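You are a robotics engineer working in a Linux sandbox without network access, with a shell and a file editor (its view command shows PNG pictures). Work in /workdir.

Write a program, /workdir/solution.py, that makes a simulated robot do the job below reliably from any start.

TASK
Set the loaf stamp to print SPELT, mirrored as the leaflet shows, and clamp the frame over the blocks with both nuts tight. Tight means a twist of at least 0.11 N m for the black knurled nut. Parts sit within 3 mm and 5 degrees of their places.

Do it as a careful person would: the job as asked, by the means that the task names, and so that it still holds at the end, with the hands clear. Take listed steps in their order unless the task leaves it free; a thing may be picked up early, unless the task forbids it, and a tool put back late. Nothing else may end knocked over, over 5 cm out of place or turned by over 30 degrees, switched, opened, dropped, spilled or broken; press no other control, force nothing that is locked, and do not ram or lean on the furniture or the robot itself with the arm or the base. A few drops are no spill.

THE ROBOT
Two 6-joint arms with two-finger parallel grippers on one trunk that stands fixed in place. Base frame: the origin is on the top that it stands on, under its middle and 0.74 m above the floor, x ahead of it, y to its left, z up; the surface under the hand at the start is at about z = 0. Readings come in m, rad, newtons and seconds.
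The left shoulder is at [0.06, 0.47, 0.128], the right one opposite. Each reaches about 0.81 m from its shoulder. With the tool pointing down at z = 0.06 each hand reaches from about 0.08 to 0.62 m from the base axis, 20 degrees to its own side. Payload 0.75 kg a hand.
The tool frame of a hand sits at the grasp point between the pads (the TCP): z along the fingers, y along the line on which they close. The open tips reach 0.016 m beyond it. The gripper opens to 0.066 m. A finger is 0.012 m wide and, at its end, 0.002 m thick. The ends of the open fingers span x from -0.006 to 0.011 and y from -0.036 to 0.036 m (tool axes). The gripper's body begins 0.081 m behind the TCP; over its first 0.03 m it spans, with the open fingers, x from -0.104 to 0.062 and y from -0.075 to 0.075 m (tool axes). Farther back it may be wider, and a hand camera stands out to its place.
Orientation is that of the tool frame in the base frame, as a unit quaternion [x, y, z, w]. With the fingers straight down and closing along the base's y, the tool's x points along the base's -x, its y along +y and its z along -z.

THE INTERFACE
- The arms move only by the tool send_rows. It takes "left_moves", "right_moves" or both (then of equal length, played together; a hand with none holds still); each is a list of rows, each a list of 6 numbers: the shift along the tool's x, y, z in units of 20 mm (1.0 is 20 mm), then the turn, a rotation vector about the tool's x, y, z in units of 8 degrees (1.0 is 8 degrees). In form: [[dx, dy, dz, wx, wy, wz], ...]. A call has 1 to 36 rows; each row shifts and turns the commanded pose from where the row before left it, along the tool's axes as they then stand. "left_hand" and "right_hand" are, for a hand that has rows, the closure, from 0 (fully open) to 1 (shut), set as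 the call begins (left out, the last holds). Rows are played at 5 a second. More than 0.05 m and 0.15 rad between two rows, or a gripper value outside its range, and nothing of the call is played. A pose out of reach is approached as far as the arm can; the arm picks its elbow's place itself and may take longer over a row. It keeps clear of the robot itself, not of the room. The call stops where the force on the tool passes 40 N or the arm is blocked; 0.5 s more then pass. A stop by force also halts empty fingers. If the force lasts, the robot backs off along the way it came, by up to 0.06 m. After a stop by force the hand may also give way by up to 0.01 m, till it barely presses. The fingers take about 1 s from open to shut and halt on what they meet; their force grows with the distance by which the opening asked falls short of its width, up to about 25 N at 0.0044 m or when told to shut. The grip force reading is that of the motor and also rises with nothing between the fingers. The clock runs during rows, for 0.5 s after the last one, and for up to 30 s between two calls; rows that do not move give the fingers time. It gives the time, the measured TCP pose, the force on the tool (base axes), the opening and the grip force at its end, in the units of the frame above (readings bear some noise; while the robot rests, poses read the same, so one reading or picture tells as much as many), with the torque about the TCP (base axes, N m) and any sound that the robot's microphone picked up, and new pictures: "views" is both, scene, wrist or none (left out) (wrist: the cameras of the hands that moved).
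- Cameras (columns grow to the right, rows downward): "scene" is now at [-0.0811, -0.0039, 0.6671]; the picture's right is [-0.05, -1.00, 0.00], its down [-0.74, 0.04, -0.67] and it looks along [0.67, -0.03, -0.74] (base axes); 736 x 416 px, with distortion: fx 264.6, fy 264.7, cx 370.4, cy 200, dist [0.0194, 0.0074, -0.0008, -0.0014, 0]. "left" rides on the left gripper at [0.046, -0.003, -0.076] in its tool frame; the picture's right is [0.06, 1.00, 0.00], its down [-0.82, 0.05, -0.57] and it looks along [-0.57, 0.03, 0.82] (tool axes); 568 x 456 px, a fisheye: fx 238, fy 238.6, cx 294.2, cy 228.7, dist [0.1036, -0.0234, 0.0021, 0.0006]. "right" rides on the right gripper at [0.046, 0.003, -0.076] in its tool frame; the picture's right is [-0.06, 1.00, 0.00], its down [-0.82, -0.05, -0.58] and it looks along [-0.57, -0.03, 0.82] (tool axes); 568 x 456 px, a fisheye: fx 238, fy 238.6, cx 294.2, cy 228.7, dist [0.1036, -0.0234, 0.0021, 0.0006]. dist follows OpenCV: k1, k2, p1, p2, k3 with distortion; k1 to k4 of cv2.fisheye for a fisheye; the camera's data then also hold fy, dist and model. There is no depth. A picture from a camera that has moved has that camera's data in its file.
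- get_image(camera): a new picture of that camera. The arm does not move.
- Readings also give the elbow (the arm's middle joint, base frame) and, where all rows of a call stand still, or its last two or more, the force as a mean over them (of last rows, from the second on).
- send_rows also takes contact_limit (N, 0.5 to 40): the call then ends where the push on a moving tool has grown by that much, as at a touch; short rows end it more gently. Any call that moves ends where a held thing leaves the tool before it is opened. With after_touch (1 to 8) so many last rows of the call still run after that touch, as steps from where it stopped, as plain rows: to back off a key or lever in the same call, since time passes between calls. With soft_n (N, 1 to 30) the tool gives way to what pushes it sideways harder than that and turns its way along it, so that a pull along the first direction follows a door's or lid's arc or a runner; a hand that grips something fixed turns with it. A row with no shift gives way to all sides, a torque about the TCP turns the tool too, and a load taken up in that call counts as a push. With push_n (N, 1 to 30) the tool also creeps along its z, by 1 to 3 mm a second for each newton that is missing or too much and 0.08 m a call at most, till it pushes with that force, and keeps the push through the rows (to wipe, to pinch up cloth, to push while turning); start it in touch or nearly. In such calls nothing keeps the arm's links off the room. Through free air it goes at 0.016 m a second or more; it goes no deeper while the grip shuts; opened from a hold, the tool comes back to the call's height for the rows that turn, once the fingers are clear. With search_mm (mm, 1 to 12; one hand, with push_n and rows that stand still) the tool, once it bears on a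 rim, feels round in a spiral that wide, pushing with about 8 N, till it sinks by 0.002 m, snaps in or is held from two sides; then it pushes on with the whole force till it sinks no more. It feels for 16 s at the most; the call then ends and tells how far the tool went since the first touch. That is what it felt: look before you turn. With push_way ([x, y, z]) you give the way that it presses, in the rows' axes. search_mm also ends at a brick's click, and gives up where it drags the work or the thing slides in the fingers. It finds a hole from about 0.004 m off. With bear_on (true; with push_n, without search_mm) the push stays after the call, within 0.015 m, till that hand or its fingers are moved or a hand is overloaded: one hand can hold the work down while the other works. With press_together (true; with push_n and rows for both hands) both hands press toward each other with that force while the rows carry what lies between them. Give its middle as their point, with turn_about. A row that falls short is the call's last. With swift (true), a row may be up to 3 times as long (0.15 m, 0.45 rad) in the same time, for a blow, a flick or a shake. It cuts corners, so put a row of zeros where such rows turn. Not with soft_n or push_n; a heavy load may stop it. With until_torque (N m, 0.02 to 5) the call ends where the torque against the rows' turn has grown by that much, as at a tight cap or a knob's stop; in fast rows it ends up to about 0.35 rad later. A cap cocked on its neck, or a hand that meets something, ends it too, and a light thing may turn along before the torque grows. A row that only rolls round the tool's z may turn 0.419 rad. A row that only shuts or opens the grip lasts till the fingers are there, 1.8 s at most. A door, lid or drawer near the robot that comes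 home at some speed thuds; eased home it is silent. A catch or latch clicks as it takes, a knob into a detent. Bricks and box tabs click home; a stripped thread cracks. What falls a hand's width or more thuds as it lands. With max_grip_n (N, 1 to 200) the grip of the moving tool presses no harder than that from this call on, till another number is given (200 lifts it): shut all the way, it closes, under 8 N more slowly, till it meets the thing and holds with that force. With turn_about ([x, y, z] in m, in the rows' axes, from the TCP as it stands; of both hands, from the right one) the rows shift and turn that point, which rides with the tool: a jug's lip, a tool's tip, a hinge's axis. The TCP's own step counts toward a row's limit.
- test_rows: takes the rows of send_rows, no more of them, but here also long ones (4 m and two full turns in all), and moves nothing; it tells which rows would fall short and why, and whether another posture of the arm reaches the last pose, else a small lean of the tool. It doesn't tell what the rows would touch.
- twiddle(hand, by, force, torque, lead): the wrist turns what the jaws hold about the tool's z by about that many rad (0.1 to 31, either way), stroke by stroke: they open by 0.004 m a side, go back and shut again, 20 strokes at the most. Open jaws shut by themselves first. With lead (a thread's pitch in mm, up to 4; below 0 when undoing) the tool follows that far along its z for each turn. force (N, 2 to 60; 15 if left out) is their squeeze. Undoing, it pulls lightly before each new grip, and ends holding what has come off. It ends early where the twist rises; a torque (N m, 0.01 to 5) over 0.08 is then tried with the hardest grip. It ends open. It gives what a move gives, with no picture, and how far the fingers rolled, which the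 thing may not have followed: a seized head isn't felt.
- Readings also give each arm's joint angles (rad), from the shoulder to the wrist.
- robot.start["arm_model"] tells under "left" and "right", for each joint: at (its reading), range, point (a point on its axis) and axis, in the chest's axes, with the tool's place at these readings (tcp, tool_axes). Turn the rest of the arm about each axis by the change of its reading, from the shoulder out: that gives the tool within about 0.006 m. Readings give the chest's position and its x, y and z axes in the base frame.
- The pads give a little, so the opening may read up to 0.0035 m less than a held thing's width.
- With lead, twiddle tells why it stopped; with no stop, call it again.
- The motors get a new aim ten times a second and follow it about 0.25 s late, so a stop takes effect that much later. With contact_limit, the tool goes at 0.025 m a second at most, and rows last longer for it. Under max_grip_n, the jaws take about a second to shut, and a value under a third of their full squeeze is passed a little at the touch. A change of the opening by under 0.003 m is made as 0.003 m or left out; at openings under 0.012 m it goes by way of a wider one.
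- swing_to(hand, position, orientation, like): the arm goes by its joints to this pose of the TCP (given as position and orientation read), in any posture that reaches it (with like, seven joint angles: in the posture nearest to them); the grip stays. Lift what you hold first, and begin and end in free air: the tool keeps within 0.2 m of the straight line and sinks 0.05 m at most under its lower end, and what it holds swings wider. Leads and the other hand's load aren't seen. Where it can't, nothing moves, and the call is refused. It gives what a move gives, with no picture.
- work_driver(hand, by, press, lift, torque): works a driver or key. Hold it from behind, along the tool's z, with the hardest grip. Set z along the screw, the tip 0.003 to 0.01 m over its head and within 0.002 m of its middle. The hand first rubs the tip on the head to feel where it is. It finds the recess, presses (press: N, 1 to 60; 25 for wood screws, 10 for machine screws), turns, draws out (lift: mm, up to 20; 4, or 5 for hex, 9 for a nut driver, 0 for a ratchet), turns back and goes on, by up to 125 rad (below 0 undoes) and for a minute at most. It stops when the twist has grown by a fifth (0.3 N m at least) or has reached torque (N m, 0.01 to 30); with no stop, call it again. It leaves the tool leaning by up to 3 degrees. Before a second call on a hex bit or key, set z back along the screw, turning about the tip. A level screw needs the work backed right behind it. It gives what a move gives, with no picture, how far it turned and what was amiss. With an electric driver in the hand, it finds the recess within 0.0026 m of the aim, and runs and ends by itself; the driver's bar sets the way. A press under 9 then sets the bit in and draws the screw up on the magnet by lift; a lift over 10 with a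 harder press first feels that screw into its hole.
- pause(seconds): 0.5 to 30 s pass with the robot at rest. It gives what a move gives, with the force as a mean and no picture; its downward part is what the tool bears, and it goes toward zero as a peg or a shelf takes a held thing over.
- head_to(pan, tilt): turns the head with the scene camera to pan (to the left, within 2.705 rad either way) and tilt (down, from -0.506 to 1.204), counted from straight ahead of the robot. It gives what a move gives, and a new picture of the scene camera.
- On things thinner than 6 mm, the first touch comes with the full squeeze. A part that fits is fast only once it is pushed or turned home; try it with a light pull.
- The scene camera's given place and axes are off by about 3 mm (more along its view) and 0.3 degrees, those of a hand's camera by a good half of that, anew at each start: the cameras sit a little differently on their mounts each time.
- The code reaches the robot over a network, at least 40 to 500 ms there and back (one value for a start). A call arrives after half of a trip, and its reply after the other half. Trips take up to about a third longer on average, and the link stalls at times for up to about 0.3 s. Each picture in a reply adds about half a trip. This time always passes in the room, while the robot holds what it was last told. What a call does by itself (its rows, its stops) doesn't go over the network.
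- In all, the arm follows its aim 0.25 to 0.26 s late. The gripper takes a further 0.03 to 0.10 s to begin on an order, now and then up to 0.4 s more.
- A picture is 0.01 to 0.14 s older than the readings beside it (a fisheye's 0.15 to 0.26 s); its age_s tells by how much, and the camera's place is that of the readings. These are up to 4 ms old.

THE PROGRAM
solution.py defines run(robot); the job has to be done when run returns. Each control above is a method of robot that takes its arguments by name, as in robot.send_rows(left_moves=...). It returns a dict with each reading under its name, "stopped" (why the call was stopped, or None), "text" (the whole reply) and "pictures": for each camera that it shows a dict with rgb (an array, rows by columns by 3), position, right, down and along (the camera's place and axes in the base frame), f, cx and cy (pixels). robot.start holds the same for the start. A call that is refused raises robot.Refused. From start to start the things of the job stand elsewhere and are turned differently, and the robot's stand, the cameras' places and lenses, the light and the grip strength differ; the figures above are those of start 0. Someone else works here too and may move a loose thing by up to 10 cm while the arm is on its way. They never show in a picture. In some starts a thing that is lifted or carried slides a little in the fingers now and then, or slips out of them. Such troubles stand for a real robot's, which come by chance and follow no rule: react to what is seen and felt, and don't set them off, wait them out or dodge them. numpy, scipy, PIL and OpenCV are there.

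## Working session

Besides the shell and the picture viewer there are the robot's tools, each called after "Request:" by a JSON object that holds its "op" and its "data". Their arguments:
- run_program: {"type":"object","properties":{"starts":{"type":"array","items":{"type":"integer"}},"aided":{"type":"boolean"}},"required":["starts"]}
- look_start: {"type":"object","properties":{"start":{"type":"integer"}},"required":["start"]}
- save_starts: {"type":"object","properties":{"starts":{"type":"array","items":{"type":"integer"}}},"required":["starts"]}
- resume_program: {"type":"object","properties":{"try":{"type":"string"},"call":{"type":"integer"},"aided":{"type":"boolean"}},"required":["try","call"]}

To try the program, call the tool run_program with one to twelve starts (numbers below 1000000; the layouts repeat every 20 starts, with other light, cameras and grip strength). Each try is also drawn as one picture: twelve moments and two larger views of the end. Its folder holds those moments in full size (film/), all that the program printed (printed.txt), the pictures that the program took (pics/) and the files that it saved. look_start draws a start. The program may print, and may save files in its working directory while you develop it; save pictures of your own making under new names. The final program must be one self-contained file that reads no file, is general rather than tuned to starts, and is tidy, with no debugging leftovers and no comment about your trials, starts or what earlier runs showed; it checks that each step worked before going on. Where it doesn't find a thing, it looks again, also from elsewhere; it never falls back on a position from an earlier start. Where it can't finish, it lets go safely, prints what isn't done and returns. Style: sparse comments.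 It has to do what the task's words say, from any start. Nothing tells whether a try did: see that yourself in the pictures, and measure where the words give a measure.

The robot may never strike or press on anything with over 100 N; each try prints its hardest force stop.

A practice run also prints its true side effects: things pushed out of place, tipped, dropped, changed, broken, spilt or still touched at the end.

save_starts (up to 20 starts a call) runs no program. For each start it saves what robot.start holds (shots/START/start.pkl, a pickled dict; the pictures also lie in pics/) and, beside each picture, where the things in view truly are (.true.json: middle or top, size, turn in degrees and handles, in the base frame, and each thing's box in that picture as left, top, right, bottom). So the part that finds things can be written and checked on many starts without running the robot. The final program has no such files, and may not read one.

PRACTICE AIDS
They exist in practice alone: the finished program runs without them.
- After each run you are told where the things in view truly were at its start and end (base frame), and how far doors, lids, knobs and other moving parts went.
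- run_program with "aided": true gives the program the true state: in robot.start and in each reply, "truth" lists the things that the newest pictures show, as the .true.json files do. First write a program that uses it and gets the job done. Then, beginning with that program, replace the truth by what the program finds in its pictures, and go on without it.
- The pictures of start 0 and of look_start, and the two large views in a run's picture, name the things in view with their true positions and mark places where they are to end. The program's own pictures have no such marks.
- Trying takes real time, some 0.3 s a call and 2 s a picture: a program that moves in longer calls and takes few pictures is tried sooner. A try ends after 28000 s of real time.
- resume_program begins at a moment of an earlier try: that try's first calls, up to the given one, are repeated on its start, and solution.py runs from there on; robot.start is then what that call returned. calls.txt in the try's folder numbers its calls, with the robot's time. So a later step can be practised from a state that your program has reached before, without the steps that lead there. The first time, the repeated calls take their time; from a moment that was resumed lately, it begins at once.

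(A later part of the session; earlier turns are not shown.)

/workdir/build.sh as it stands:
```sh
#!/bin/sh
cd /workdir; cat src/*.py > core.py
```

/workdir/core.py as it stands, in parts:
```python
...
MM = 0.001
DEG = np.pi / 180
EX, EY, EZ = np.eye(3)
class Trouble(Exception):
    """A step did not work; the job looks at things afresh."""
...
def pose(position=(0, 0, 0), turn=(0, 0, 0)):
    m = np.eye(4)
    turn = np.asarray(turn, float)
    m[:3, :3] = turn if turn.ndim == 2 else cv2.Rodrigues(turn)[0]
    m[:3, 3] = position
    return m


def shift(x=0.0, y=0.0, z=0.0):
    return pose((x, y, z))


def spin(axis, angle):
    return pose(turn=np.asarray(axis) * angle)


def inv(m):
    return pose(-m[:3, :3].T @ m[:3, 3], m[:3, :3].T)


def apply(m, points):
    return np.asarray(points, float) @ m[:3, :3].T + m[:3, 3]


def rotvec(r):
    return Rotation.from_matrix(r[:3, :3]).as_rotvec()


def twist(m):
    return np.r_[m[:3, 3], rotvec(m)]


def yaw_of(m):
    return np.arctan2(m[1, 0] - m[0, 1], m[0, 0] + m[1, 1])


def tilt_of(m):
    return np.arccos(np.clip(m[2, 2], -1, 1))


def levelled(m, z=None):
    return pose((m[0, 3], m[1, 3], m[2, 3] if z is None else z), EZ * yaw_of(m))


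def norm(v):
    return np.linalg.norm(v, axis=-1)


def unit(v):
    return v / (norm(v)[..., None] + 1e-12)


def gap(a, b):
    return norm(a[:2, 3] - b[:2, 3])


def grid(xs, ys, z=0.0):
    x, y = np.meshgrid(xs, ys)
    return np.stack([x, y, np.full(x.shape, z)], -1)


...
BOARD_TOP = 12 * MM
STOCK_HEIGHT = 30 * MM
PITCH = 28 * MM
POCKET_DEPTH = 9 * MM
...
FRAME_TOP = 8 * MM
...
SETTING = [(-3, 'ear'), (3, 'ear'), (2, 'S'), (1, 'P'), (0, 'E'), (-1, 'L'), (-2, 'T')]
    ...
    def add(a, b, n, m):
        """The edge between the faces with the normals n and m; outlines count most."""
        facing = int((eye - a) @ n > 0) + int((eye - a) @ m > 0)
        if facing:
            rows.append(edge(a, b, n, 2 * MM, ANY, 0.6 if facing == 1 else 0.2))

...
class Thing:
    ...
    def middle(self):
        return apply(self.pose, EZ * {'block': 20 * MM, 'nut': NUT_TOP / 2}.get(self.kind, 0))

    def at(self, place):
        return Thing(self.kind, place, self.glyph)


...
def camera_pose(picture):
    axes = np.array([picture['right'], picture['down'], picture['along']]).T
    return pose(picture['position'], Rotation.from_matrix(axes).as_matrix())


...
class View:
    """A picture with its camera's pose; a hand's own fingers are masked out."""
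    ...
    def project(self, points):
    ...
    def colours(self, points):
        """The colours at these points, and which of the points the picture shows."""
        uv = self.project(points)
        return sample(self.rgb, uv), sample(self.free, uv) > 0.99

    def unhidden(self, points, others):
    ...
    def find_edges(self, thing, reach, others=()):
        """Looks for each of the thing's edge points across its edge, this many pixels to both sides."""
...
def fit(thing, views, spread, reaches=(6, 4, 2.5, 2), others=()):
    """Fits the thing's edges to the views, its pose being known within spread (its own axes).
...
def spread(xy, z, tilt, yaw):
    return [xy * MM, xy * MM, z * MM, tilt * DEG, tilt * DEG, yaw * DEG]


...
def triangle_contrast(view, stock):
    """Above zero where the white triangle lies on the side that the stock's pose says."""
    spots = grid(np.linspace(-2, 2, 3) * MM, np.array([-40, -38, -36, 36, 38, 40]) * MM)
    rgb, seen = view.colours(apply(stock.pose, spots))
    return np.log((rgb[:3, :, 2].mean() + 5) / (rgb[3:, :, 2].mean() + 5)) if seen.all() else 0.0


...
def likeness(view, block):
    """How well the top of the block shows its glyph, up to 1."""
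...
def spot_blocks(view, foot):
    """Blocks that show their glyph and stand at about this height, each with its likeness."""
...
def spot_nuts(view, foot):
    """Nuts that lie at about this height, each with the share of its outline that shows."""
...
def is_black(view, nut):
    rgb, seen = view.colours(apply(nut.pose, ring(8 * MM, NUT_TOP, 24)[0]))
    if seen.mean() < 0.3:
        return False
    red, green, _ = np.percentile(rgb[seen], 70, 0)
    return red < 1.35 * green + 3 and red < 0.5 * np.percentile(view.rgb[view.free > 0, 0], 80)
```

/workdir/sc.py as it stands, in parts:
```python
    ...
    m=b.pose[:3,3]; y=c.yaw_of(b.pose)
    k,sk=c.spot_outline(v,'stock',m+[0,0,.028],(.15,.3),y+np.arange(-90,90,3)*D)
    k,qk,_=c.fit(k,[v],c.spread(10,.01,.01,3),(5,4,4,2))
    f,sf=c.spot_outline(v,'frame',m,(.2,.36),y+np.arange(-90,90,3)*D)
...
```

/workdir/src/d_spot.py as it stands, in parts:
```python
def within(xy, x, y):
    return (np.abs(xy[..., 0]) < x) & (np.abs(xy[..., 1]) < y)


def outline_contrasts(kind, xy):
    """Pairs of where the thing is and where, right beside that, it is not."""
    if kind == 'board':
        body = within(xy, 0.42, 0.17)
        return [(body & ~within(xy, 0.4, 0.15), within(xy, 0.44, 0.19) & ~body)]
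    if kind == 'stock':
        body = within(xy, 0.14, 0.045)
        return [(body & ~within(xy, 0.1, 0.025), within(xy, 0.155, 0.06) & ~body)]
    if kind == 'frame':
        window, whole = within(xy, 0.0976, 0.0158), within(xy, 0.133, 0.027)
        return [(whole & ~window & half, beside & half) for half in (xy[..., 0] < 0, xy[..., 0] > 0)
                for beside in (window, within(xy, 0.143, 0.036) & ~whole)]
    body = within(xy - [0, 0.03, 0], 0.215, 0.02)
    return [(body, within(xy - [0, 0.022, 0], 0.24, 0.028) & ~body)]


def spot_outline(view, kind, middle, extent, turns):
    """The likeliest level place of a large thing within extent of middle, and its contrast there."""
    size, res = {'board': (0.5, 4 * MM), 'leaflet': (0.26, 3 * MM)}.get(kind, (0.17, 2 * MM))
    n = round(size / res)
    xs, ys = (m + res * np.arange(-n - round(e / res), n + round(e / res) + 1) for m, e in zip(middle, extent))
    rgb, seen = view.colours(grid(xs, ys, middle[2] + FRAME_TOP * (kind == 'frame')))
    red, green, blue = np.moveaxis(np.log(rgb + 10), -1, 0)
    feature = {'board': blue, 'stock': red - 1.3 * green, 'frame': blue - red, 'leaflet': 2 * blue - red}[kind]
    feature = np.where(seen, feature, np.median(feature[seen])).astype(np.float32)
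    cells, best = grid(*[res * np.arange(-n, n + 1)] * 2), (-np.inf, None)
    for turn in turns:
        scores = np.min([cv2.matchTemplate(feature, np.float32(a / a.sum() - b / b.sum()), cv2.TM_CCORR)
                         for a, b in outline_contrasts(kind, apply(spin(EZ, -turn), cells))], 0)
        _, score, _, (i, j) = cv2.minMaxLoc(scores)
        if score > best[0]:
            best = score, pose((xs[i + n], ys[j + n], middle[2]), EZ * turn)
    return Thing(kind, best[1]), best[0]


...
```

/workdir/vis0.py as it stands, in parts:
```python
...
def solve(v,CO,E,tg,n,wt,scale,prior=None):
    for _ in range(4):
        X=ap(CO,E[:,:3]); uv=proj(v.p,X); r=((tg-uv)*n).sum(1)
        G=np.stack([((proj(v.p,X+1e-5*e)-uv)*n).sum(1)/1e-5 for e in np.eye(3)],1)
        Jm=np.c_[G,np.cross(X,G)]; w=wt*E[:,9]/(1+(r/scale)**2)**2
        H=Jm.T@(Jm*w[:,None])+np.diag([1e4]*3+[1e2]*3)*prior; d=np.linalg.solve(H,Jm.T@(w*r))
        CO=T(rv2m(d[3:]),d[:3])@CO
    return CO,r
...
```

```bash
cd /workdir; python3 - <<'E'
s=open('src/d_spot.py').read()
s=s.replace("""        body = within(xy, 0.14, 0.045)
        return [(body & ~within(xy, 0.1, 0.025), within(xy, 0.155, 0.06) & ~body)]""","""        body = within(xy, 0.141, 0.054)
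        return [(body & ~within(xy, 0.12, 0.035), within(xy, 0.155, 0.066) & ~body)]""")
s=s.replace("def spot_outline(view, kind, middle, extent, turns):","def spot_outline(view, kind, middle, extent, turns, others=()):")
s=s.replace("""    rgb, seen = view.colours(grid(xs, ys, middle[2] + FRAME_TOP * (kind == 'frame')))
""","""    level = grid(xs, ys, middle[2] + {'frame': FRAME_TOP, 'stock': -STOCK_HEIGHT / 2}.get(kind, 0))
    rgb, seen = view.colours(level)
    seen &= view.unhidden(level, others)
""")
open('src/d_spot.py','w').write(s)
s=open('sc.py').read()
s=s.replace("m+[0,0,.028]","m+[0,0,.03]").replace("(5,4,4,2)","(4,4,2)")
open('sc.py','w').write(s)
E
./build.sh; python3 sc.py | cut -d'|' -f2,4 | sed 's/| l.*tri/tri/'; python3 - <<'E'
import pickle
st,log=pickle.load(open('/workdir/runs/007_start3/out.pkl','rb'))
print(log[5]['r']['text'][:1500]); print(st['arm_model']['left'])
E
```

```text
 s 0.37   4.7   4.3  0.4 tri 1.26 1.0s
 s 0.40  11.1  -3.1  0.0 tri 1.34 0.9s
 s 0.36  13.8   7.9 -0.1 tri 1.02 0.8s
 s 0.37   2.0  -2.5  0.2 tri 0.95 0.9s
 s 0.42   4.5   1.8  0.0 tri 1.26 0.8s
 s 0.40   6.0   6.7  0.3 tri 1.34 0.9s
 s 0.44   6.3  -2.8 -0.1 tri 1.28 0.8s
 s 0.41  -1.9   0.7  0.1 tri 1.23 0.8s
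 s 0.40   3.8   7.0  0.1 tri 1.19 1.0s
 s 0.40  -0.4   1.4  0.3 tri 1.21 0.8s
 s 0.40   4.4   2.1  0.3 tri 1.47 0.8s
 s 0.42  -0.6  -0.1 -0.1 tri 1.22 0.8s
 s 0.39   1.1   4.0  0.6 tri -0.93 0.8s
 s 0.42   3.2  -2.2 -0.2 tri 1.42 0.8s
 s 0.39   7.3   0.8 -0.2 tri -1.01 0.8s
 s 0.40   4.0   2.9 -0.2 tri 1.11 0.8s
 s 0.42   3.4   2.2  0.0 tri 1.19 0.8s
 s 0.42   1.4   1.7  0.2 tri 1.42 0.8s
 s 0.39   5.3   0.1 -0.0 tri -1.05 0.8s
 s 0.43   4.4   2.0 -0.0 tri 1.11 0.8s
 s 0.39   2.2  -2.3  0.3 tri 1.09 0.9s
 s 0.43   0.1  -0.1 -0.1 tri 1.18 0.8s
 s 0.40   2.1   3.8 -0.2 tri 1.13 0.9s
 s 0.38   4.9   4.5  0.5 tri 1.07 1.0s
t: 16.1
left_position: [0.3951, 0.242, 0.1011]
left_orientation: [0.707, 0.708, -0.004, -0.001]
left_contact_force: [-7.7, 5.4, -0.8]
left_mean force: [-7.95, 4.96, -1.16]
left_ft_torque: [0.01, 0.13, 0.01]
left_width: 0.066
left_finger_force: 0.1
left_joint angles: [0.593, 0.225, 0.0, 1.707, 0.007, 1.211, -0.977]
left_elbow: [0.1639, 0.4001, 0.407]
right_position: [0.27, -0.3296, 0.1988]
right_orientation: [-0.001, 1.0, 0.0, -0.004]
right_contact_force: [3.8, 3.4, 1.7]
right_mean force: [3.23, 3.08, 0.74]
right_ft_torque: [-0.09, 0.05, 0.03]
right_width: 0.066
right_finger_force: 0.2
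right_joint angles: [0.585, -0.34, 0.0, 2.019, 0.005, 1.47, 0.583]
right_elbow: [0.0231, -0.494, 0.4309]
left joints allow a turn about the tool's z of: [1.92, -4.014]
chest position: [0.0, 0.0002, 0.128]
chest axes: [[1.0, 0.0, 0.0], [0.0, 1.0, 0.0], [0.0, 0.0, 1.0]]
head pan, tilt: [-0.002, 0.951]
{'at': [1.04807, 0.26128, 0.0, 1.03969, 0.00175, 1.85354, 1.04615], 'range': [[-3.05433, 3.05433], [-1.81514, 1.22173], [0.0, 0.0], [0.03491, 3.10669], [-3.05433, 3.05433], [-1.8326, 2.19911], [-3.05433, 3.05433]], 'point': [[0.06, 0.47, -0.048], [0.06, 0.47, 0.0], [0.06, 0.47, 0.0], [0.1274, 0.353, 0.2745], [0.2237, 0.186, 0.3278], [0.2718, 0.1025, 0.3544], [0.271, 0.1036, 0.2497]], 'axis': [[0.0, 0.0, -1.0], [0.8664, 0.4993, 0.0], [0.0, 0.0, 0.0], [0.8664, 0.4993, 0.0], [-0.4812, 0.8351, -0.2665], [0.8666, 0.4989, -0.0016], [0.0079, -0.0105, 0.9999]], 'slides': [False, False, False, False, False, False, False], 'tcp': [0.2703, 0.1046, 0.1547], 'tool_axes': [[-1.0, 0.0014, 0.0071], [0.0015, 0.9999, 0.0105], [-0.0071, 0.0105, -0.9999]]}
```

```bash
cd /workdir; cat > src/e_arm.py <<'E'

# ---------------------------------------------------------------- the arms

JOINTS = [0, 1, 3, 4, 5, 6]
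FULL_OPENING = 66 * MM
WRIST_BACK = 0.2
PLANNED_REACH = 0.591
GREATEST_REACH = 0.602
TIP = np.array([2, 0, 17]) * MM
DOWN = spin(EY, np.pi)


class Lost(Trouble):
    """A thing is not where it was believed to be."""


class Arm:
    """Moves one hand by its joints, allowing for their friction and for the errors of their readings."""

    def __init__(self, robot, hand):
        self.robot, self.hand, self.side = robot, hand, 1 if hand == 'left' else -1
        model = robot.start['arm_model'][hand]
        self.axes = unit(np.array(model['axis'])[JOINTS])
        self.points = np.array(model['point'])[JOINTS] + robot.start['chest position']
        self.zero, self.limits = np.array(model['at'])[JOINTS], np.array(model['range'])[JOINTS]
        self.end = pose(np.add(model['tcp'], robot.start['chest position']),
                        Rotation.from_matrix(np.transpose(model['tool_axes'])).as_matrix())
        self.mount = inv(self.read_pose(robot.start)) @ camera_pose(robot.start['pictures'][hand])
        self.errors = np.zeros(15)  # joint readings, place of the shoulder, seat of the camera
        self.bias, self.drag = np.zeros(6), np.zeros(6)
        self.sightings, self.held, self.command = [], None, None
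        self.note(robot.start)

    def chain(self, q):
        """The tool's pose by the model, and how it moves with each joint."""
        m, axes, points = np.eye(4), [], []
        for axis, point, angle in zip(self.axes, self.points, q - self.zero):
            axes.append(m[:3, :3] @ axis)
            points.append(apply(m, point))
            r = cv2.Rodrigues(axis * angle)[0]
            m = m @ pose(point - r @ point, r)
        m = m @ self.end
        return m, np.c_[np.cross(axes, m[:3, 3] - points), axes].T

    def tool(self, q=None, errors=None):
        errors = self.errors if errors is None else errors
        return shift(*errors[6:9]) @ self.chain((self.q if q is None else q) + errors[:6])[0]

    def camera(self, q, errors):
        return self.tool(q, errors) @ pose(errors[9:12], errors[12:]) @ self.mount

    def joints_for(self, goal, near=None, reach=GREATEST_REACH):
        """The joint readings at which the tool truly has this pose, or None."""
        goal = shift(*-self.errors[6:9]) @ goal
        if not 0.17 < norm(apply(goal, -EZ * WRIST_BACK) - self.points[1]) < reach:
            return None
        q = (self.zero if near is None else near) + self.errors[:6]
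        for _ in range(25):
            m, slopes = self.chain(q)
            roll = yaw_of(inv(m) @ goal)
            q[5] += roll * np.sign(slopes[3:, 5] @ m[:3, 2])
            error = np.r_[goal[:3, 3] - m[:3, 3], rotvec(goal @ inv(m @ spin(EZ, roll)))]
            if norm(error) < 2e-6:
                q -= self.errors[:6]
                if near is None:
                    q[5] = (q[5] + np.pi) % (2 * np.pi) - np.pi
                room = np.minimum(q - self.limits[:, 0], self.limits[:, 1] - q).min()
                return q if room > (0.1 if reach < GREATEST_REACH else 0.01) and q[4] > 0.2 else None
            step = np.linalg.solve(slopes, error)
            q += step * min(1, 0.4 / np.abs(step).max())
        return None

    def reaches(self, goal):
        return self.joints_for(goal, reach=PLANNED_REACH) is not None

    def read_pose(self, reply):
        return pose(reply[self.hand + '_position'], Rotation.from_quat(reply[self.hand + '_orientation']).as_matrix())

    def note(self, reply):
        """Takes in a reply; the pose reading is finer than the joint readings and sharpens them."""
        self.reply, self.width = reply, reply[self.hand + '_width']
        q = np.array(reply[self.hand + '_joint angles'])[JOINTS]
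        (m, slopes), read = self.chain(q), self.read_pose(reply)
        weights = np.repeat([6, 1], 3)
        error = np.r_[read[:3, 3] - m[:3, 3], rotvec(read @ inv(m))] * weights
        self.q = q + np.linalg.lstsq(np.vstack([slopes * weights[:, None], np.eye(6)]),
                                     np.r_[error, np.zeros(6)], rcond=None)[0]

    def lead(self, q, way):
        """By how much the command must lead the joints to move them this way (0 leaves them at rest)."""
        lever = norm((apply(self.chain(q)[0], -EZ * WRIST_BACK) - self.points[1])[:2])
        sag = np.array([0, 4.5 - 65 * lever, -4, 0, 0, 0]) * 1e-3
        friction = np.array([2, 6.5 + 29 * lever, 6.8, 3, 3, 3]) * 1e-3
        return sag + self.bias + way * (friction + self.drag)

    def take_command(self):
        """Makes the commanded pose a known one, as is needed at first and after a stop."""
        m = self.chain(self.q + self.lead(self.q, 0))[0]
        self.note(self.robot.swing_to(hand=self.hand, position=m[:3, 3].tolist(),
                                      orientation=Rotation.from_matrix(m[:3, :3]).as_quat().tolist(),
                                      like=list(self.reply[self.hand + '_joint angles'])))
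        self.command = m

    def send(self, commands, picture=False, **options):
        if self.command is None:
            self.take_command()
        rows = []
        for goal in commands:
            step = twist(inv(self.command) @ goal)
            for left in range(int(max(norm(step[:3]) / 0.047, norm(step[3:]) / 0.145)) + 1, 0, -1):
                step = twist(inv(self.command) @ goal) / left
                rows.append((step / np.repeat([0.02, 8 * DEG], 3)).tolist())
                self.command = self.command @ pose(step[:3], step[3:])
        while rows:
            batch, rows = rows[:36], rows[36:]
            if picture and not rows:
                options['views'] = 'wrist'
            self.note(self.robot.send_rows(**{self.hand + '_moves': batch}, **options))
            if self.reply['stopped'] or 'out of reach' in self.reply['text']:
                self.command = None
                raise Trouble('the %s arm stopped: %s' % (self.hand, self.reply['stopped'] or 'out of reach'))

    def line(self, start, goal, speed):
        """Joint readings along a straight way of the tool."""
        end = self.joints_for(goal, start if norm(rotvec(inv(self.tool(start)) @ goal)) < 0.1 else None)
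        if end is None:
            raise Trouble('a place is out of the %s arm\'s reach' % self.hand)
        a, b = self.tool(start)[:3, 3], goal[:3, 3]
        turn = max(norm(rotvec(inv(self.tool(start)) @ goal)), abs(end - start)[5] - abs(end - start)[0])
        count, path = int(max(norm(b - a) / speed, turn / 0.13)) + 1, []
        for t in np.arange(1, count) / count:
            q = start + (end - start) * t
            on_line = self.joints_for(pose(a + (b - a) * t, self.tool(q)[:3, :3]), q)
            path.append(q if on_line is None else on_line)
        return path + [end]

    def move(self, *goals, speed=0.03, free=True, picture=False, **options):
        """Takes the tool through the goals; moves through free air also teach the joints' friction."""
        commands, q, way = [], self.q, np.zeros(6)
        for goal in goals:
            start, path = q, self.line(q, goal, speed)
            moving = np.abs(np.array(path) - start).max(0) > 4e-4
            for point in path + path[-1:]:
                way = np.where(np.abs(point - q) > 1e-5, np.sign(point - q), way) * moving
                commands.append(self.chain(point + self.lead(point, way))[0])
                q = point
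        self.send(commands + commands[-1:] * 2 + [self.chain(q + self.lead(q, 0))[0]], picture, **options)
        short = np.clip(q - self.q, -0.02, 0.02) * np.abs(way)
        dbg('move', self, q, way, free)  #dbg
        if free:
            self.bias += 0.45 * short
            self.drag = np.clip(self.drag + 0.2 * short * way, -0.004, 0.01)
        return self.view() if picture else None

    def miss(self, goal, point=TIP):
        return apply(self.tool(), point) - apply(goal, point)

    def settle(self, goal, within=0.5 * MM, height=1.5 * MM, speed=0.015):
        """Moves to the goal and goes on correcting till the fingertips are there."""
        for _ in range(6):
            miss = self.miss(goal)
            if norm(miss[:2]) < within and abs(miss[2]) < height and norm(rotvec(inv(goal) @ self.tool())) < 8 * within:
                return
            self.move(goal, speed=speed)

    def fingers(self, opening, rows=4):
        if self.command is None:
            self.take_command()
        self.send([self.command] * rows, **{self.hand + '_hand': float(np.clip(1 - opening / FULL_OPENING, 0, 1))})

    def view(self):
        if self.hand not in self.reply['pictures']:
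            self.note(self.robot.get_image(camera=self.hand))
        return View(self.reply['pictures'][self.hand], self.camera(self.q, self.errors), self.tool(), self.width)

    def learn(self, view, seen, true):
        """Refits the arm's errors to one more picture in which a thing of known pose was seen."""
        self.sightings.append((self.q, inv(view.camera) @ seen, true))
        expected = np.r_[[0.012] * 3, [0.06] * 3, [0.012] * 3, [0.0025] * 3, [0.004] * 3]

        def misfit(errors):
            return np.concatenate([errors / expected] + [
                twist(inv(true) @ self.camera(q, errors) @ seen) / spread(0.3, 0.5, 0.2, 0.12)
                for q, seen, true in self.sightings])

        self.errors = least_squares(misfit, self.errors, x_scale=expected, loss='soft_l1', f_scale=2).x
        dbg('learn', self, misfit(self.errors)[15:])  #dbg


def hand_points(opening):
    """Points over the fingers and the gripper's body, each with the room that it should keep."""
    rows = []
    for h in np.r_[0:40:4, 40:70:8] * MM:
        for x in np.linspace(-4 * MM - 0.5 * h, 8 * MM + 0.3 * h, 5):
            for y in (opening / 2, opening / 2 + 2 * MM + 0.37 * h):
                rows += [(x, side * y, TIP[2] - h, 0.5 * MM + 0.08 * h) for side in (-1, 1)]
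    for z in (-0.081, -0.14):
        rows += [(*p, 8 * MM) for p in grid(np.linspace(-0.104, 0.062, 10), np.linspace(-0.075, 0.075, 9), z).reshape(-1, 3)]
    rows += [(x, y, -0.068, 5 * MM) for x in (0.03, 0.046, 0.062) for y in (-0.015, 0, 0.015)]
    return np.array(rows)

E
cat > src/f_job.py <<'E'

# ---------------------------------------------------------------- the job

CARRY_HEIGHT = 85 * MM


class Grip:
    """One way to hold a thing: the tool's pose in the thing's axes."""

    def __init__(self, width, height, turn, lean, past=0.0, along=0.0, cost=0.0):
        self.width, self.turn, self.lean = width * MM, turn, lean
        self.opening = min(self.width + 10 * MM, FULL_OPENING)
        self.points = hand_points(self.opening)
        self.tool = (shift(along * MM, 0, height * MM) @ spin(EZ, turn * DEG) @ spin(EY, -lean * DEG) @ DOWN
                     @ shift(*EZ * past * MM - TIP))
        self.cost = cost + abs(lean) / 10


GRIPS = {
    'block': [Grip(24 if turn % 180 else 30, 23, turn, lean, past, cost=0.2 * (7 - past))
              for turn in (0, 180, 90, 270) for lean in (0, 10, 20, -15, 30, -30, 45, -45, 55, -55) for past in (7, 1)],
    'frame': [Grip(54, 1.7 + 5 * np.sin(abs(lean) * DEG), turn, lean, along=along, cost=abs(along) / 8)
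              for turn in (0, 180) for lean in (0, 10, 15, 20, 25, 30, 35, -15) for along in (0, -12, 12, -30, 30)],
    'nut': [Grip(26, 4 + 3 * np.sin(abs(lean) * DEG), turn, lean)
            for turn in range(0, 360, 30) for lean in (0, 15, -15, 30)],
}


def raised(tool, height=CARRY_HEIGHT + 37 * MM):
    return shift(z=max(height - tool[2, 3], 0.02)) @ tool


class Job:
    def __init__(self, robot):
        self.robot = robot
        self.arms = [Arm(robot, 'left'), Arm(robot, 'right')]
        self.board = self.leaflet = self.stock = self.frame = None
        self.loose, self.seated = [], {}
        self.parked = set()

    # ---- what stands where

    def pocket(self, k, turned=False):
        return self.stock.pose @ shift(k * PITCH, 0, -POCKET_DEPTH) @ spin(EZ, np.pi * turned)

    def things(self, but=None):
        fitted = [thing.at(self.stock.pose @ thing.pose) for thing in self.seated.values()]
        return [t for t in [self.board, self.leaflet, self.stock] + self.loose + fitted if t and t is not but]

    def room(self, tool, points, but=None):
        """How much room the hand keeps from everything, beyond what it should."""
        world = apply(tool, points[:, :3])
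        near = [t for t in self.things(but) if t.kind not in ('block', 'nut') or gap(t.pose, tool) < 0.2]
        return (np.min([world[:, 2]] + [t.distance(world) for t in near], 0) - points[:, 3]).min()

    # ---- getting about

    def travel(self, arm, goal, picture=False):
        """Takes the hand up, across and down to the goal, with the other arm out of the way."""
        for other in self.arms:
            if other is not arm:
                self.park(other)
        self.parked.discard(arm)
        return self.cross(arm, goal, picture)

    def cross(self, arm, goal, picture=False):
        here, way = arm.tool(), []
        if gap(here, goal) > 0.012 or norm(rotvec(inv(here) @ goal)) > 0.2:
            for end in (here, goal):
                lifts = [shift(z=z) @ end for z in np.arange(CARRY_HEIGHT + 0.037 - end[2, 3], 0.008, -0.008)]
                way += [m for m in lifts if arm.joints_for(m) is not None][:1]
        return arm.move(*way, goal, picture=picture)

    def park(self, arm):
        if arm not in self.parked:
            self.cross(arm, shift(0.25, 0.38 * arm.side, 0.19) @ DOWN)
            self.parked.add(arm)

    def look(self, arm, point, distance, yaw=0.0, lean=0.0):
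        """A picture of the point from the hand's camera, leaning as far as is needed; None if out of reach."""
        away = unit((point - arm.points[1]) * [1, 1, 0])
        for more in np.arange(0, 45, 5) * DEG:
            tool = (shift(*point) @ spin(np.cross(away, EZ), more) @ spin(EZ, yaw) @ spin(EY, -lean) @ DOWN
                    @ shift(-0.035, 0, -distance))
            if arm.reaches(tool) and self.room(tool, hand_points(FULL_OPENING)) > 5 * MM and tool[2, 3] > 0.1:
                return self.travel(arm, tool, picture=True)
        return None

    # ---- finding things

    def scene(self, tilt=0.95, pan=0.0):
        for arm in self.arms:
            self.park(arm)
        picture = self.robot.head_to(pan=pan, tilt=tilt)['pictures']['scene']
        return View(picture, camera_pose(picture))

    def find_furniture(self):
        for pan, tilt in ((0, 0.95), (0.25, 0.85), (-0.25, 0.85)):
            view = self.scene(tilt, pan)
            board, contrast = spot_outline(view, 'board', (0.38, 0, BOARD_TOP), (0.15, 0.3),
                                           np.arange(-116, -63, 2) * DEG)
            if contrast > 0.2:
                self.board = fit(board, [view], spread(10, 0.01, 0.01, 2), (3, 2, 2))[0]
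                middle = apply(self.board.pose, [0, 0.18, -BOARD_TOP])
                leaflet, contrast = spot_outline(view, 'leaflet', middle, (0.08, 0.45),
                                                 yaw_of(self.board.pose) + np.arange(-21, 22, 3) * DEG)
                if contrast > 0.3:
                    self.leaflet = leaflet.at(leaflet.pose @ spin(EX, -28 * DEG))
                if self.find_stock(view):
                    return view
        raise Trouble('the board and the stock are not in sight')

    def find_stock(self, view):
        stock, contrast = spot_outline(view, 'stock', apply(self.board.pose, EZ * STOCK_HEIGHT), (0.16, 0.3),
                                       np.arange(-180, 0, 3) * DEG)
        stock = fit(stock, [view], spread(10, 0.01, 0.01, 3), (4, 4, 2))[0]
        mark = triangle_contrast(view, stock)
        if contrast < 0.15 or abs(mark) < 0.25:
            return False
        self.stock = stock.at(stock.pose @ spin(EZ, np.pi * (mark < 0)))
        return True

    def see_stock(self, view, others=(), wobble=0.0):
        """Fits the stock in a hand's picture whose direction may be off by wobble; None if it isn't there."""
        others = [t for t in self.things(self.stock) + list(others) if t.kind not in ('board', 'leaflet')]
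        turns = itertools.product((0, -wobble, wobble), repeat=2) if wobble else [(0, 0)]
        starts = [view.camera @ pose(turn=(a, b, 0)) @ inv(view.camera) @ self.stock.pose for a, b in turns]
        loose, reaches = (spread(20, 10, 5, 6), (16, 12, 8, 5, 3, 2, 2)) if wobble else (spread(6, 2, 0.7, 2), (7, 4, 3, 2, 2))
        stock, share, count = max(
            (fit(self.stock.at(start), [view], loose, reaches, others) for start in starts), key=lambda f: f[1])
        dbg('stock', self, view, stock, share, count)  #dbg
        return stock if share > 0.5 and count > 40 else None

    def calibrate(self, arm):
        """Learns the arm's errors from pictures of the stock taken in different postures."""
        row = self.stock.pose[:3, 0] * np.sign(self.stock.pose[1, 0]) * arm.side
        inward = np.arctan2(-row[1], -row[0])
        across = inward + arm.side * np.pi / 2
        for out, distance, yaw, lean in ((0.08, 0.12, across, 0), (0.08, 0.1, across, 30), (0.11, 0.11, inward, 30),
                                         (0.04, 0.07, inward, 0), (0.06, 0.08, across + arm.side * 1.3, 0),
                                         (0.12, 0.08, across, -10), (0.09, 0.09, (inward + across) / 2, 15)):
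            view = self.look(arm, self.stock.pose[:3, 3] + row * out, distance, yaw, lean * DEG)
            stock = view and self.see_stock(view, wobble=3.5 * DEG / (1 + len(arm.sightings)))
            if stock:
                arm.learn(view, stock.pose, self.stock.pose)
            if len(arm.sightings) == 5:
                return
        if len(arm.sightings) < 2:
            raise Trouble('the %s hand cannot make out the stock' % arm.hand)

    def remember(self, thing, score):
        thing.score = score
        rivals = [t for t in self.loose if t.kind != 'frame' and gap(t.pose, thing.pose) < 18 * MM]
        if all(t.score < score for t in rivals):
            self.loose = [t for t in self.loose if t not in rivals] + [thing]

    def survey(self, arm, stagger=0.0):
        """Looks over the arm's half of the board for blocks and nuts."""
        for ahead in np.array([-0.07, 0.04, 0.15]) + stagger:
            point = apply(self.board.pose, [-arm.side * (0.28 - stagger), ahead, 0.03])
            view = self.look(arm, point, 0.115, yaw_of(self.board.pose) + np.pi / 2, 10 * DEG)
            for score, thing in view and spot_blocks(view, BOARD_TOP) + spot_nuts(view, BOARD_TOP) or []:
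                self.remember(thing, score)

    def find_frame(self, view):
        frame, contrast = spot_outline(view, 'frame', self.board.pose[:3, 3], (0.22, 0.38),
                                       np.arange(0, 180, 3) * DEG, [t for t in (self.leaflet, self.stock) if t])
        dbg('frame', self, frame, contrast)  #dbg
        if contrast > 0.04:
            self.loose = [t for t in self.loose if t.kind != 'frame'] + [frame]

    # ---- taking and putting

    def effort(self, arm, grip, place, thing):
        """What it costs to hold the thing at this place with this grip; None if it can't be done."""
        tool = place @ grip.tool
        if tool[2, 2] > -0.45 or abs(tool[2, 1]) > 0.5:
            return None
        if not (arm.reaches(tool) and arm.reaches(raised(tool, CARRY_HEIGHT + 0.025))):
            return None
        room = self.room(tool, grip.points, thing)
        return None if room < -4 * MM else max(0, -room) / MM * 2.5

    def free_spots(self, thing, near):
        radius = 0.14 if thing.kind == 'frame' else 0.045
        cells = apply(self.board.pose, grid(np.arange(-0.36, 0.37, 0.02), np.arange(-0.135, 0.14, 0.02)).reshape(-1, 3))
        room = np.min([t.distance(cells + EZ * 5 * MM) for t in self.things(thing) if t is not self.board], 0)
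        cells = cells[room > radius]
        return cells[np.argsort(norm(cells[:, :2] - near))]

    def plan(self, thing, goals, fits):
        """The arm, grip and place for the next move: one of the goals, or a spot on the way there."""
        def options(places, grips):
            every = [(self.effort(arm, grip, place, thing), arm, grip, place)
                     for arm in self.arms for grip in grips for place in places]
            return sorted([(e + grip.cost, arm, grip, place) for e, arm, grip, place in every if e is not None],
                          key=lambda o: o[0])

        takes = options([thing.pose], GRIPS[thing.kind])
        puts = options(goals, [g for g in GRIPS[thing.kind] if fits(g)])
        direct = [(a + b - grip.cost + self.preference(grip, place), arm, grip, place) for a, arm, grip, _ in takes
                  for b, other, same, place in puts if other is arm and same is grip]
        best = min(direct, key=lambda o: o[0], default=None)
        if not puts or not takes:
            raise Trouble('the %s cannot be reached' % thing.kind)
        if best and best[0] < takes[0][0] + puts[0][0] + 2.8:
            return best[1:] + (True,)
        _, last_arm, last_grip, goal = puts[0]
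        for _, arm, grip, _ in takes[:40]:
            near = (0.25, 0) if arm is not last_arm else (0.25, 0.1 * arm.side + goal[1, 3] / 2)
            for spot in self.free_spots(thing, near)[:12:2]:
                for turn in np.array([0, 180, 90, -90, 45, -45, 135, -135]) * DEG:
                    place = pose(spot, EZ * (yaw_of(goal) + turn))
                    if self.effort(arm, grip, place, thing) == 0 and self.effort(last_arm, last_grip, place, thing) == 0:
                        return arm, grip, place, False
        if best:
            return best[1:] + (True,)
        raise Trouble('there is no way to bring the %s to its place' % thing.kind)

    def preference(self, grip, place):
        """A little is added where the camera would look away from the middle of the stock."""
        tool = place @ grip.tool
        return 0.3 * (tool[:2, 0] @ (self.stock.pose[:2, 3] - tool[:2, 3]) > 0)

    def see(self, thing, view, leeway=1.0):
        """Fits a thing where it is believed to lie; None if it isn't there."""
        others = [t for t in self.things(thing) if t.kind not in ('board', 'leaflet')]
        if thing.kind == 'block':
            seen, share, _ = fit(thing, [view], spread(6, 3, 3, 8), (7, 4, 3, 2, 2), others)
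            good = likeness(view, seen) > 0.75
        elif thing.kind == 'nut':
            seen, share, _ = fit(thing, [view], spread(8, 1, 0.01, 0.01), (10, 6, 4, 4), others)
            good = share > 0.5 and is_black(view, seen)
        else:
            seen, share, _ = fit(thing, [view], spread(10, 2, 0.3, 3), (20, 12, 8, 4, 2, 2), others)
            good = share > 0.5
        dbg('see', self, view, seen, share, good)  #dbg
        return seen if good else None

    def take(self, arm, thing, grip):
        """Looks at the thing from close above, grips it and lifts it."""
        view = self.travel(arm, shift(z=0.055) @ thing.pose @ grip.tool, picture=True)
        seen = self.see(thing, view)
        if not seen:
            self.loose.remove(thing)
            raise Lost('the %s is not where it was' % thing.kind)
        moved = gap(seen.pose, thing.pose)
        thing.pose = levelled(seen.pose) if tilt_of(seen.pose) < 5 * DEG else seen.pose
        if moved > 0.01:
            raise Trouble('the %s has moved' % thing.kind)
        tool = thing.pose @ grip.tool
        arm.move(shift(z=0.024) @ tool, **{arm.hand + '_hand': 1 - grip.opening / FULL_OPENING})
        arm.settle(shift(z=0.024) @ tool, 1.5 * MM, 4 * MM)
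        arm.move(tool, speed=0.012)
        arm.settle(tool, 1.2 * MM, 1.5 * MM)
        arm.fingers(0)
        dbg('grip', self, arm, thing, tool)  #dbg
        if not -4 * MM < arm.width - grip.width < 2 * MM:
            self.let_go(arm, grip.opening)
            raise Trouble('the fingers missed the %s' % thing.kind)
        self.loose.remove(thing)
        arm.held = thing.at(inv(arm.tool()) @ thing.pose)
        arm.held.pose[1, 3] -= arm.held.middle()[1]
        arm.grip = grip

    def let_go(self, arm, opening):
        arm.fingers(opening)
        arm.held = None
        arm.move(shift(z=0.03) @ arm.tool(), speed=0.015)

    def check_hold(self, arm):
        if arm.width < arm.grip.width - 8 * MM:
            thing, arm.held = arm.held, None
            raise Lost('the %s slipped from the fingers' % thing.kind)

    def put_down(self, arm, place):
        thing, tool = arm.held, place @ inv(arm.held.pose)
        self.travel(arm, shift(z=0.012) @ tool)
        self.check_hold(arm)
        arm.move(shift(z=-1.5 * MM) @ tool, speed=0.006, free=False)
        self.let_go(arm, arm.grip.opening)
        self.remember(thing.at(place), 1.0)

    def fetch(self, find, goals, fits):
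        """Gets the thing into a hand that can put it at one of the goals; gives the arm and the goal."""
        for _ in range(4):
            thing = find()
            arm, grip, place, final = self.plan(thing, goals(), fits)
            dbg('plan', self, thing, arm, grip, place, final)  #dbg
            self.take(arm, thing, grip)
            if final:
                return arm, inv(self.stock.pose) @ place
            self.put_down(arm, place)
        raise Trouble('the %s could not be brought within reach' % thing.kind)

    def see_held(self, arm, view):
        """Measures how the thing lies in the fingers."""
        held = arm.held.at(view.tool @ arm.held.pose)
        seen, share, _ = fit(held, [view], np.r_[[3 * MM, 0.7 * MM, 3 * MM], np.array([1, 3, 1]) * DEG], (8, 5, 3, 2, 2),
                             [t for t in self.things() if t.kind == 'block'])
        dbg('held', self, view, held, seen, share)  #dbg
        if likeness(view, seen) < 0.75:
            raise Trouble('the block in the hand is not made out')
        arm.held = seen.at(inv(view.tool) @ seen.pose)
        return seen

    def aim(self, arm, view, goal):
        """Measures the held thing and the stock in one picture; gives the tool's pose that joins them."""
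        self.check_hold(arm)
        stock = self.see_stock(view, [self.see_held(arm, view)])
        if not stock:
            raise Trouble('the stock is not where it was')
        self.stock.pose = levelled(stock.pose, self.stock.pose[2, 3])
        return stock.pose @ goal @ inv(arm.held.pose)

    # ---- the steps

    def find_block(self, glyph, near):
        blocks = [t for t in self.loose if t.glyph == glyph]
        if not blocks:
            raise Lost('the %s block is not in sight' % glyph)
        return min(blocks, key=lambda t: gap(t.pose, near))

    def set_block(self, k, glyph):
        arm, goal = self.fetch(lambda: self.find_block(glyph, self.pocket(k)),
                               lambda: [self.pocket(k, turned) for turned in range(1 + (glyph == 'S'))],
                               lambda grip: grip.turn % 180 == 0 and 0 <= grip.lean <= 30)
        tool = self.stock.pose @ goal @ inv(arm.held.pose)
        view = self.travel(arm, shift(z=POCKET_DEPTH + 0.034) @ tool, picture=True)
        tool = self.aim(arm, view, goal)
        arm.settle(shift(z=POCKET_DEPTH + 0.03) @ tool, 1.2 * MM, 5 * MM)
        view = arm.move(shift(z=POCKET_DEPTH + 4 * MM) @ tool, speed=0.012, picture=True)
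        tool = self.aim(arm, view, goal)
        arm.settle(shift(z=POCKET_DEPTH + 3 * MM) @ tool)
        dbg('hover', self, arm, tool)  #dbg
        arm.move(shift(z=-2 * MM) @ tool, speed=0.004, free=False)
        dbg('hover', self, arm, tool)  #dbg
        block = arm.held
        self.let_go(arm, arm.grip.opening)
        self.seated[k] = block.at(goal)
        view = arm.view()
        seen = self.see(block.at(self.stock.pose @ goal), view)
        dbg('seated', self, k, seen, goal)  #dbg

    def work(self):
        view = self.find_furniture()
        self.find_frame(view)
        for arm in self.arms:
            self.calibrate(arm)
            self.survey(arm)
        dbg('survey', self)  #dbg
        for k, glyph in SETTING:
            self.set_block(k, glyph)
        dbg('checkpoint', self, 'blocks')  #dbg


def run(robot):
    Job(robot).work()
E
cat > build.sh <<'E'
#!/bin/sh
cd /workdir; cat src/*.py > core.py
E
cat > harness.py <<'E'
import sys, pickle, time, traceback, os, copy
import numpy as np, cv2
import core as c
np.set_printoptions(precision=1,suppress=True,linewidth=200)
S=dict(n=0,truth={},moves=[],quiet=set())
class Rec:
    def __init__(s,robot):
        s._r=robot; s.start=robot.start; s.Refused=robot.Refused; s.log=[]; s._truth(robot.start)
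    def _truth(s,r):
        if r.get('truth'):
            for nm in {t['name'] for t in r['truth']}: S['truth'][nm]=[t for t in r['truth'] if t['name']==nm]
    def __getattr__(s,name):
        def call(**kw):
            S['n']+=1
            try: r=getattr(s._r,name)(**kw)
            except s.Refused as e:
                s.log.append((name,kw,('refused',str(e)))); raise
            s.log.append((name,kw,r)); s._truth(r); S['t']=r.get('t'); return r
        return call
class Replay:
    class Refused(Exception): pass
    def __init__(s,f): s.start,s.log=pickle.load(open(f,'rb')); s.i=0
    def __getattr__(s,name):
        def call(**kw):
            if s.i>=len(s.log): raise SystemExit('end of log')
            n,k,r=s.log[s.i]; s.i+=1
            if n!=name: raise SystemExit('diverged at %d: %s vs %s'%(s.i,n,name))
            if isinstance(r,tuple): raise s.Refused(r[1])
            return r
        return call
OUT=[]
def P(*a):
    line='[%d] '%S['n']+' '.join(str(x) for x in a); OUT.append(line)
def vs_truth(t,job=None):
    key={'block':'block','nut':'nut','frame':'frame','stock':'stock'}[t.kind]
    T=[x for nm,l in S['truth'].items() if key in nm for x in l]
    if not T: return ''
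    m=c.apply(t.pose,c.EZ*{'block':.0187,'nut':.0065,'frame':.004,'stock':.026-c.STOCK_HEIGHT}[t.kind])
    x=min(T,key=lambda x:np.linalg.norm(x['centre']-m))
    return '%s d%s yaw %.1f tilt %.1f/%s'%(x['name'][:10],(m-x['centre'])*1e3,(c.yaw_of(t.pose)/c.DEG-x['yaw']+90)%180-90,c.tilt_of(t.pose)/c.DEG,x['tilt'])
def tw(m): t=c.twist(m); return '%s%s'%(t[:3]*1e3,t[3:]/c.DEG)
def overlay(view,things,name):
    k=2; im=cv2.resize((255*(view.picture['rgb']/255.)**.7).astype(np.uint8),None,fx=k,fy=k,interpolation=cv2.INTER_CUBIC)[...,::-1].copy()
    for t,oth in things:
        f=view.find_edges(t,2,oth)
        if not len(f): continue
        uv=view.project(c.apply(t.pose,f[:,:3])); e=((f[:,3:5]-uv)*f[:,5:7]).sum(1)
        for p,ee,w in zip((uv+.5)*k-.5,e,f[:,8]): cv2.circle(im,(int(p[0]*16),int(p[1]*16)),20,(0,255,0) if abs(ee)<.9 and w>.3 else (0,0,255),-1,cv2.LINE_AA,4)
    os.makedirs('ov',exist_ok=True); cv2.imwrite('ov/%03d_%s.jpg'%(S['n'],name),cv2.rotate(im,cv2.ROTATE_180))
def oth(job,t): return [x for x in job.things(t) if x.kind not in('board','leaflet') and (x.kind!=t.kind or c.gap(x.pose,t.pose)>.015)]
def dbg(what,*a):
    if what=='move':
        arm,q,way,free=a; S['moves'].append((S['n'],arm.hand,q,arm.q,way,free,arm.bias.copy(),arm.drag.copy(),(arm.tool()[:3,3]-arm.tool(q)[:3,3])*1e3,arm.held.kind if arm.held else None))
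    elif what=='learn':
        arm,m=a; P('learn',arm.hand,arm.errors*1e3,'max misfit %.1f'%abs(m).max())
    elif what=='stock':
        job,view,st,share,n=a; P('  stock %.2f %d'%(share,n),tw(c.inv(job.stock.pose)@st.pose),vs_truth(st))
        if S.get('ov') or share<.6: overlay(view,[(st,oth(job,st))],'stock')
    elif what=='frame': P('frame %.2f'%a[2],vs_truth(a[1]))
    elif what=='see':
        job,view,t,share,good=a; P('  see',t.kind,t.glyph,'%.2f'%share,'like %.2f'%c.likeness(view,t) if t.glyph else '',good,vs_truth(t))
        if S.get('ov') or not good: overlay(view,[(t,oth(job,t))],'see')
    elif what=='grip':
        job,arm,t,tool=a; P('  grip w %.1f'%(arm.width*1e3),'miss',arm.miss(tool)*1e3)
    elif what=='plan':
        job,t,arm,g,place,final=a; P('PLAN',t.kind,t.glyph,'at',(t.pose[:3,3]*1e3).round(),arm.hand,'turn',g.turn,'lean',g.lean,'cost %.1f'%g.cost,'to',(place[:3,3]*1e3).round(),'final' if final else 'RELAY')
    elif what=='held':
        job,view,h,t,share=a; P('  held %.2f'%share,'like %.2f'%c.likeness(view,t) if t.glyph else '',tw(c.inv(h.pose)@t.pose),vs_truth(t))
        if S.get('ov') or share<.6: overlay(view,[(t,oth(job,t))],'held')
    elif what=='hover':
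        job,arm,tool=a; P('  hover',tw(c.inv(tool@arm.held.pose)@arm.tool()@arm.held.pose),'F',arm.reply[arm.hand+'_contact_force'])
    elif what=='seated':
        job,k,seen,goal=a; P('  SEATED',k,tw(c.inv(job.stock.pose@goal)@seen.pose) if seen else None)
    elif what=='survey':
        for t in a[0].loose: P('found',t.kind,t.glyph,'%.2f'%getattr(t,'score',0),vs_truth(t))
    elif what=='checkpoint':
        job,name=a; r=job.robot; job.robot=None
        for x in job.arms: x.robot=None
        pickle.dump(job,open('job_%s.pkl'%name,'wb')); job.robot=r
        for x in job.arms: x.robot=r
        P('checkpoint',name); S.setdefault('marks',[]).append((name,S['n']))
    else: P(what,*a)
c.dbg=dbg
c.print=lambda *a:(P('PRINT',*a),print(*a))
def restore(f,robot):
    job=pickle.load(open(f,'rb')); job.robot=robot
    for x in job.arms: x.robot=robot; x.note(robot.start)
    return job
def drive(robot,fn=None,ov=False):
    rec=Rec(robot); t0=time.process_time(); S['ov']=ov
    try: (fn or c.run)(rec)
    except Exception: P(traceback.format_exc()); print(traceback.format_exc()[-400:])
    finally:
        open('log.txt','w').write('\n'.join(OUT)+'\n'); pickle.dump(S['moves'],open('moves.pkl','wb'))
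        if not isinstance(robot,Replay): pickle.dump((robot.start,rec.log),open('rec.pkl','wb'))
        print('calls',S['n'],'t',S.get('t'),'cpu %.0f'%(time.process_time()-t0),S.get('marks',''))
if __name__=='__main__':
    r=Replay(os.path.abspath(sys.argv[1])+'/rec.pkl'); os.makedirs('/workdir/replay',exist_ok=True); os.chdir('/workdir/replay'); drive(r,ov=len(sys.argv)>2)
E
cat > solution.py <<'E'
import sys; sys.path.insert(0,'/workdir')
import harness
def run(robot): harness.drive(robot,ov=True)
E
./build.sh; python3 - <<'E'
import core as c, pickle, numpy as np, time
class R: start=pickle.load(open('shots/3/start.pkl','rb'))
for h in ('left','right'):
    a=c.Arm(R,h); print(a.q, a.tool()[:3,3]); t0=time.time(); n=0
    for yaw in range(-180,180,30):
      for lean in (0,40):
        g=c.shift(.35,.2*a.side,.1)@c.spin(c.EZ,yaw*c.DEG)@c.spin(c.EY,-lean*c.DEG)@c.DOWN; q=a.joints_for(g); n+=1
        if h=='left': print(yaw,lean,None if q is None else (q.round(2),abs(a.tool(q)-g).max().round(6)))
    print((time.time()-t0)/n)
E
```

```text
[1.04797474 0.26132366 1.03943126 0.00265842 1.85385074 1.04537569] [0.27017168 0.10475413 0.28275684]
-180 0 (array([ 0.75,  0.2 ,  1.75, -0.  ,  1.19, -2.39]), np.float64(0.0))
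-180 40 (array([ 0.57,  0.58,  1.32,  0.37,  1.85, -2.58]), np.float64(0.0))
-150 0 (array([ 0.75,  0.2 ,  1.75, -0.  ,  1.19, -1.87]), np.float64(0.0))
-150 40 (array([ 0.47,  0.42,  1.57,  0.57,  1.57, -2.27]), np.float64(0.0))
-120 0 (array([ 0.75,  0.2 ,  1.75, -0.  ,  1.19, -1.34]), np.float64(0.0))
-120 40 (array([ 0.42,  0.24,  1.86,  0.74,  1.23, -2.  ]), np.float64(0.0))
-90 0 (array([ 0.75,  0.2 ,  1.75, -0.  ,  1.19, -0.82]), np.float64(0.0))
-90 40 (array([ 0.46,  0.06,  2.12,  0.89,  0.84, -1.69]), np.float64(1e-06))
-60 0 (array([ 0.75,  0.2 ,  1.75, -0.  ,  1.19, -0.3 ]), np.float64(0.0))
-60 40 (array([ 0.61, -0.08,  2.29,  0.79,  0.39, -1.09]), np.float64(1e-06))
-30 0 (array([0.75, 0.2 , 1.75, 0.  , 1.19, 0.23]), np.float64(0.0))
-30 40 (array([ 0.86, -0.09,  2.3 , -0.69,  0.33,  0.92]), np.float64(0.0))
0 0 (array([0.75, 0.2 , 1.75, 0.  , 1.19, 0.75]), np.float64(0.0))
0 40 (array([ 1.03,  0.03,  2.15, -0.9 ,  0.78,  1.64]), np.float64(0.0))
30 0 (array([0.75, 0.2 , 1.75, 0.  , 1.19, 1.27]), np.float64(0.0))
30 40 (array([ 1.08,  0.22,  1.9 , -0.77,  1.18,  1.96]), np.float64(0.0))
60 0 (array([0.75, 0.2 , 1.75, 0.  , 1.19, 1.8 ]), np.float64(0.0))
60 40 (array([ 1.04,  0.4 ,  1.61, -0.59,  1.53,  2.23]), np.float64(1e-06))
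90 0 (array([0.75, 0.2 , 1.75, 0.  , 1.19, 2.32]), np.float64(0.0))
90 40 (array([ 0.94,  0.56,  1.35, -0.4 ,  1.81,  2.53]), np.float64(0.0))
120 0 (array([0.75, 0.2 , 1.75, 0.  , 1.19, 2.84]), np.float64(0.0))
120 40 (array([ 0.82,  0.66,  1.17, -0.16,  1.99,  2.9 ]), np.float64(0.0))
150 0 (array([ 0.75,  0.2 ,  1.75, -0.  ,  1.19, -2.92]), np.float64(0.0))
150 40 (array([ 0.7 ,  0.66,  1.16,  0.12,  2.01, -2.96]), np.float64(0.0))
0.001577069362004598
[ 7.09426211e-01  1.34424250e-01  1.38403750e+00 -3.32914885e-04
  1.63482186e+00  7.08843328e-01] [ 0.36094318 -0.21158143  0.23331835]
0.0012077689170837402
```

```bash
cd /workdir; python3 - <<'E'
s=open('src/f_job.py').read()
s=s.replace("""        others = [t for t in self.things(thing) if t.kind not in ('board', 'leaflet')]
        if thing.kind == 'block':""","""        others = [t for t in self.things() if t.kind not in ('board', 'leaflet')
                  and (t.kind != thing.kind or gap(t.pose, thing.pose) > 15 * MM)]
        if thing.kind == 'block':""")
open('src/f_job.py','w').write(s)
E
./build.sh
```

```text
(no output)
```

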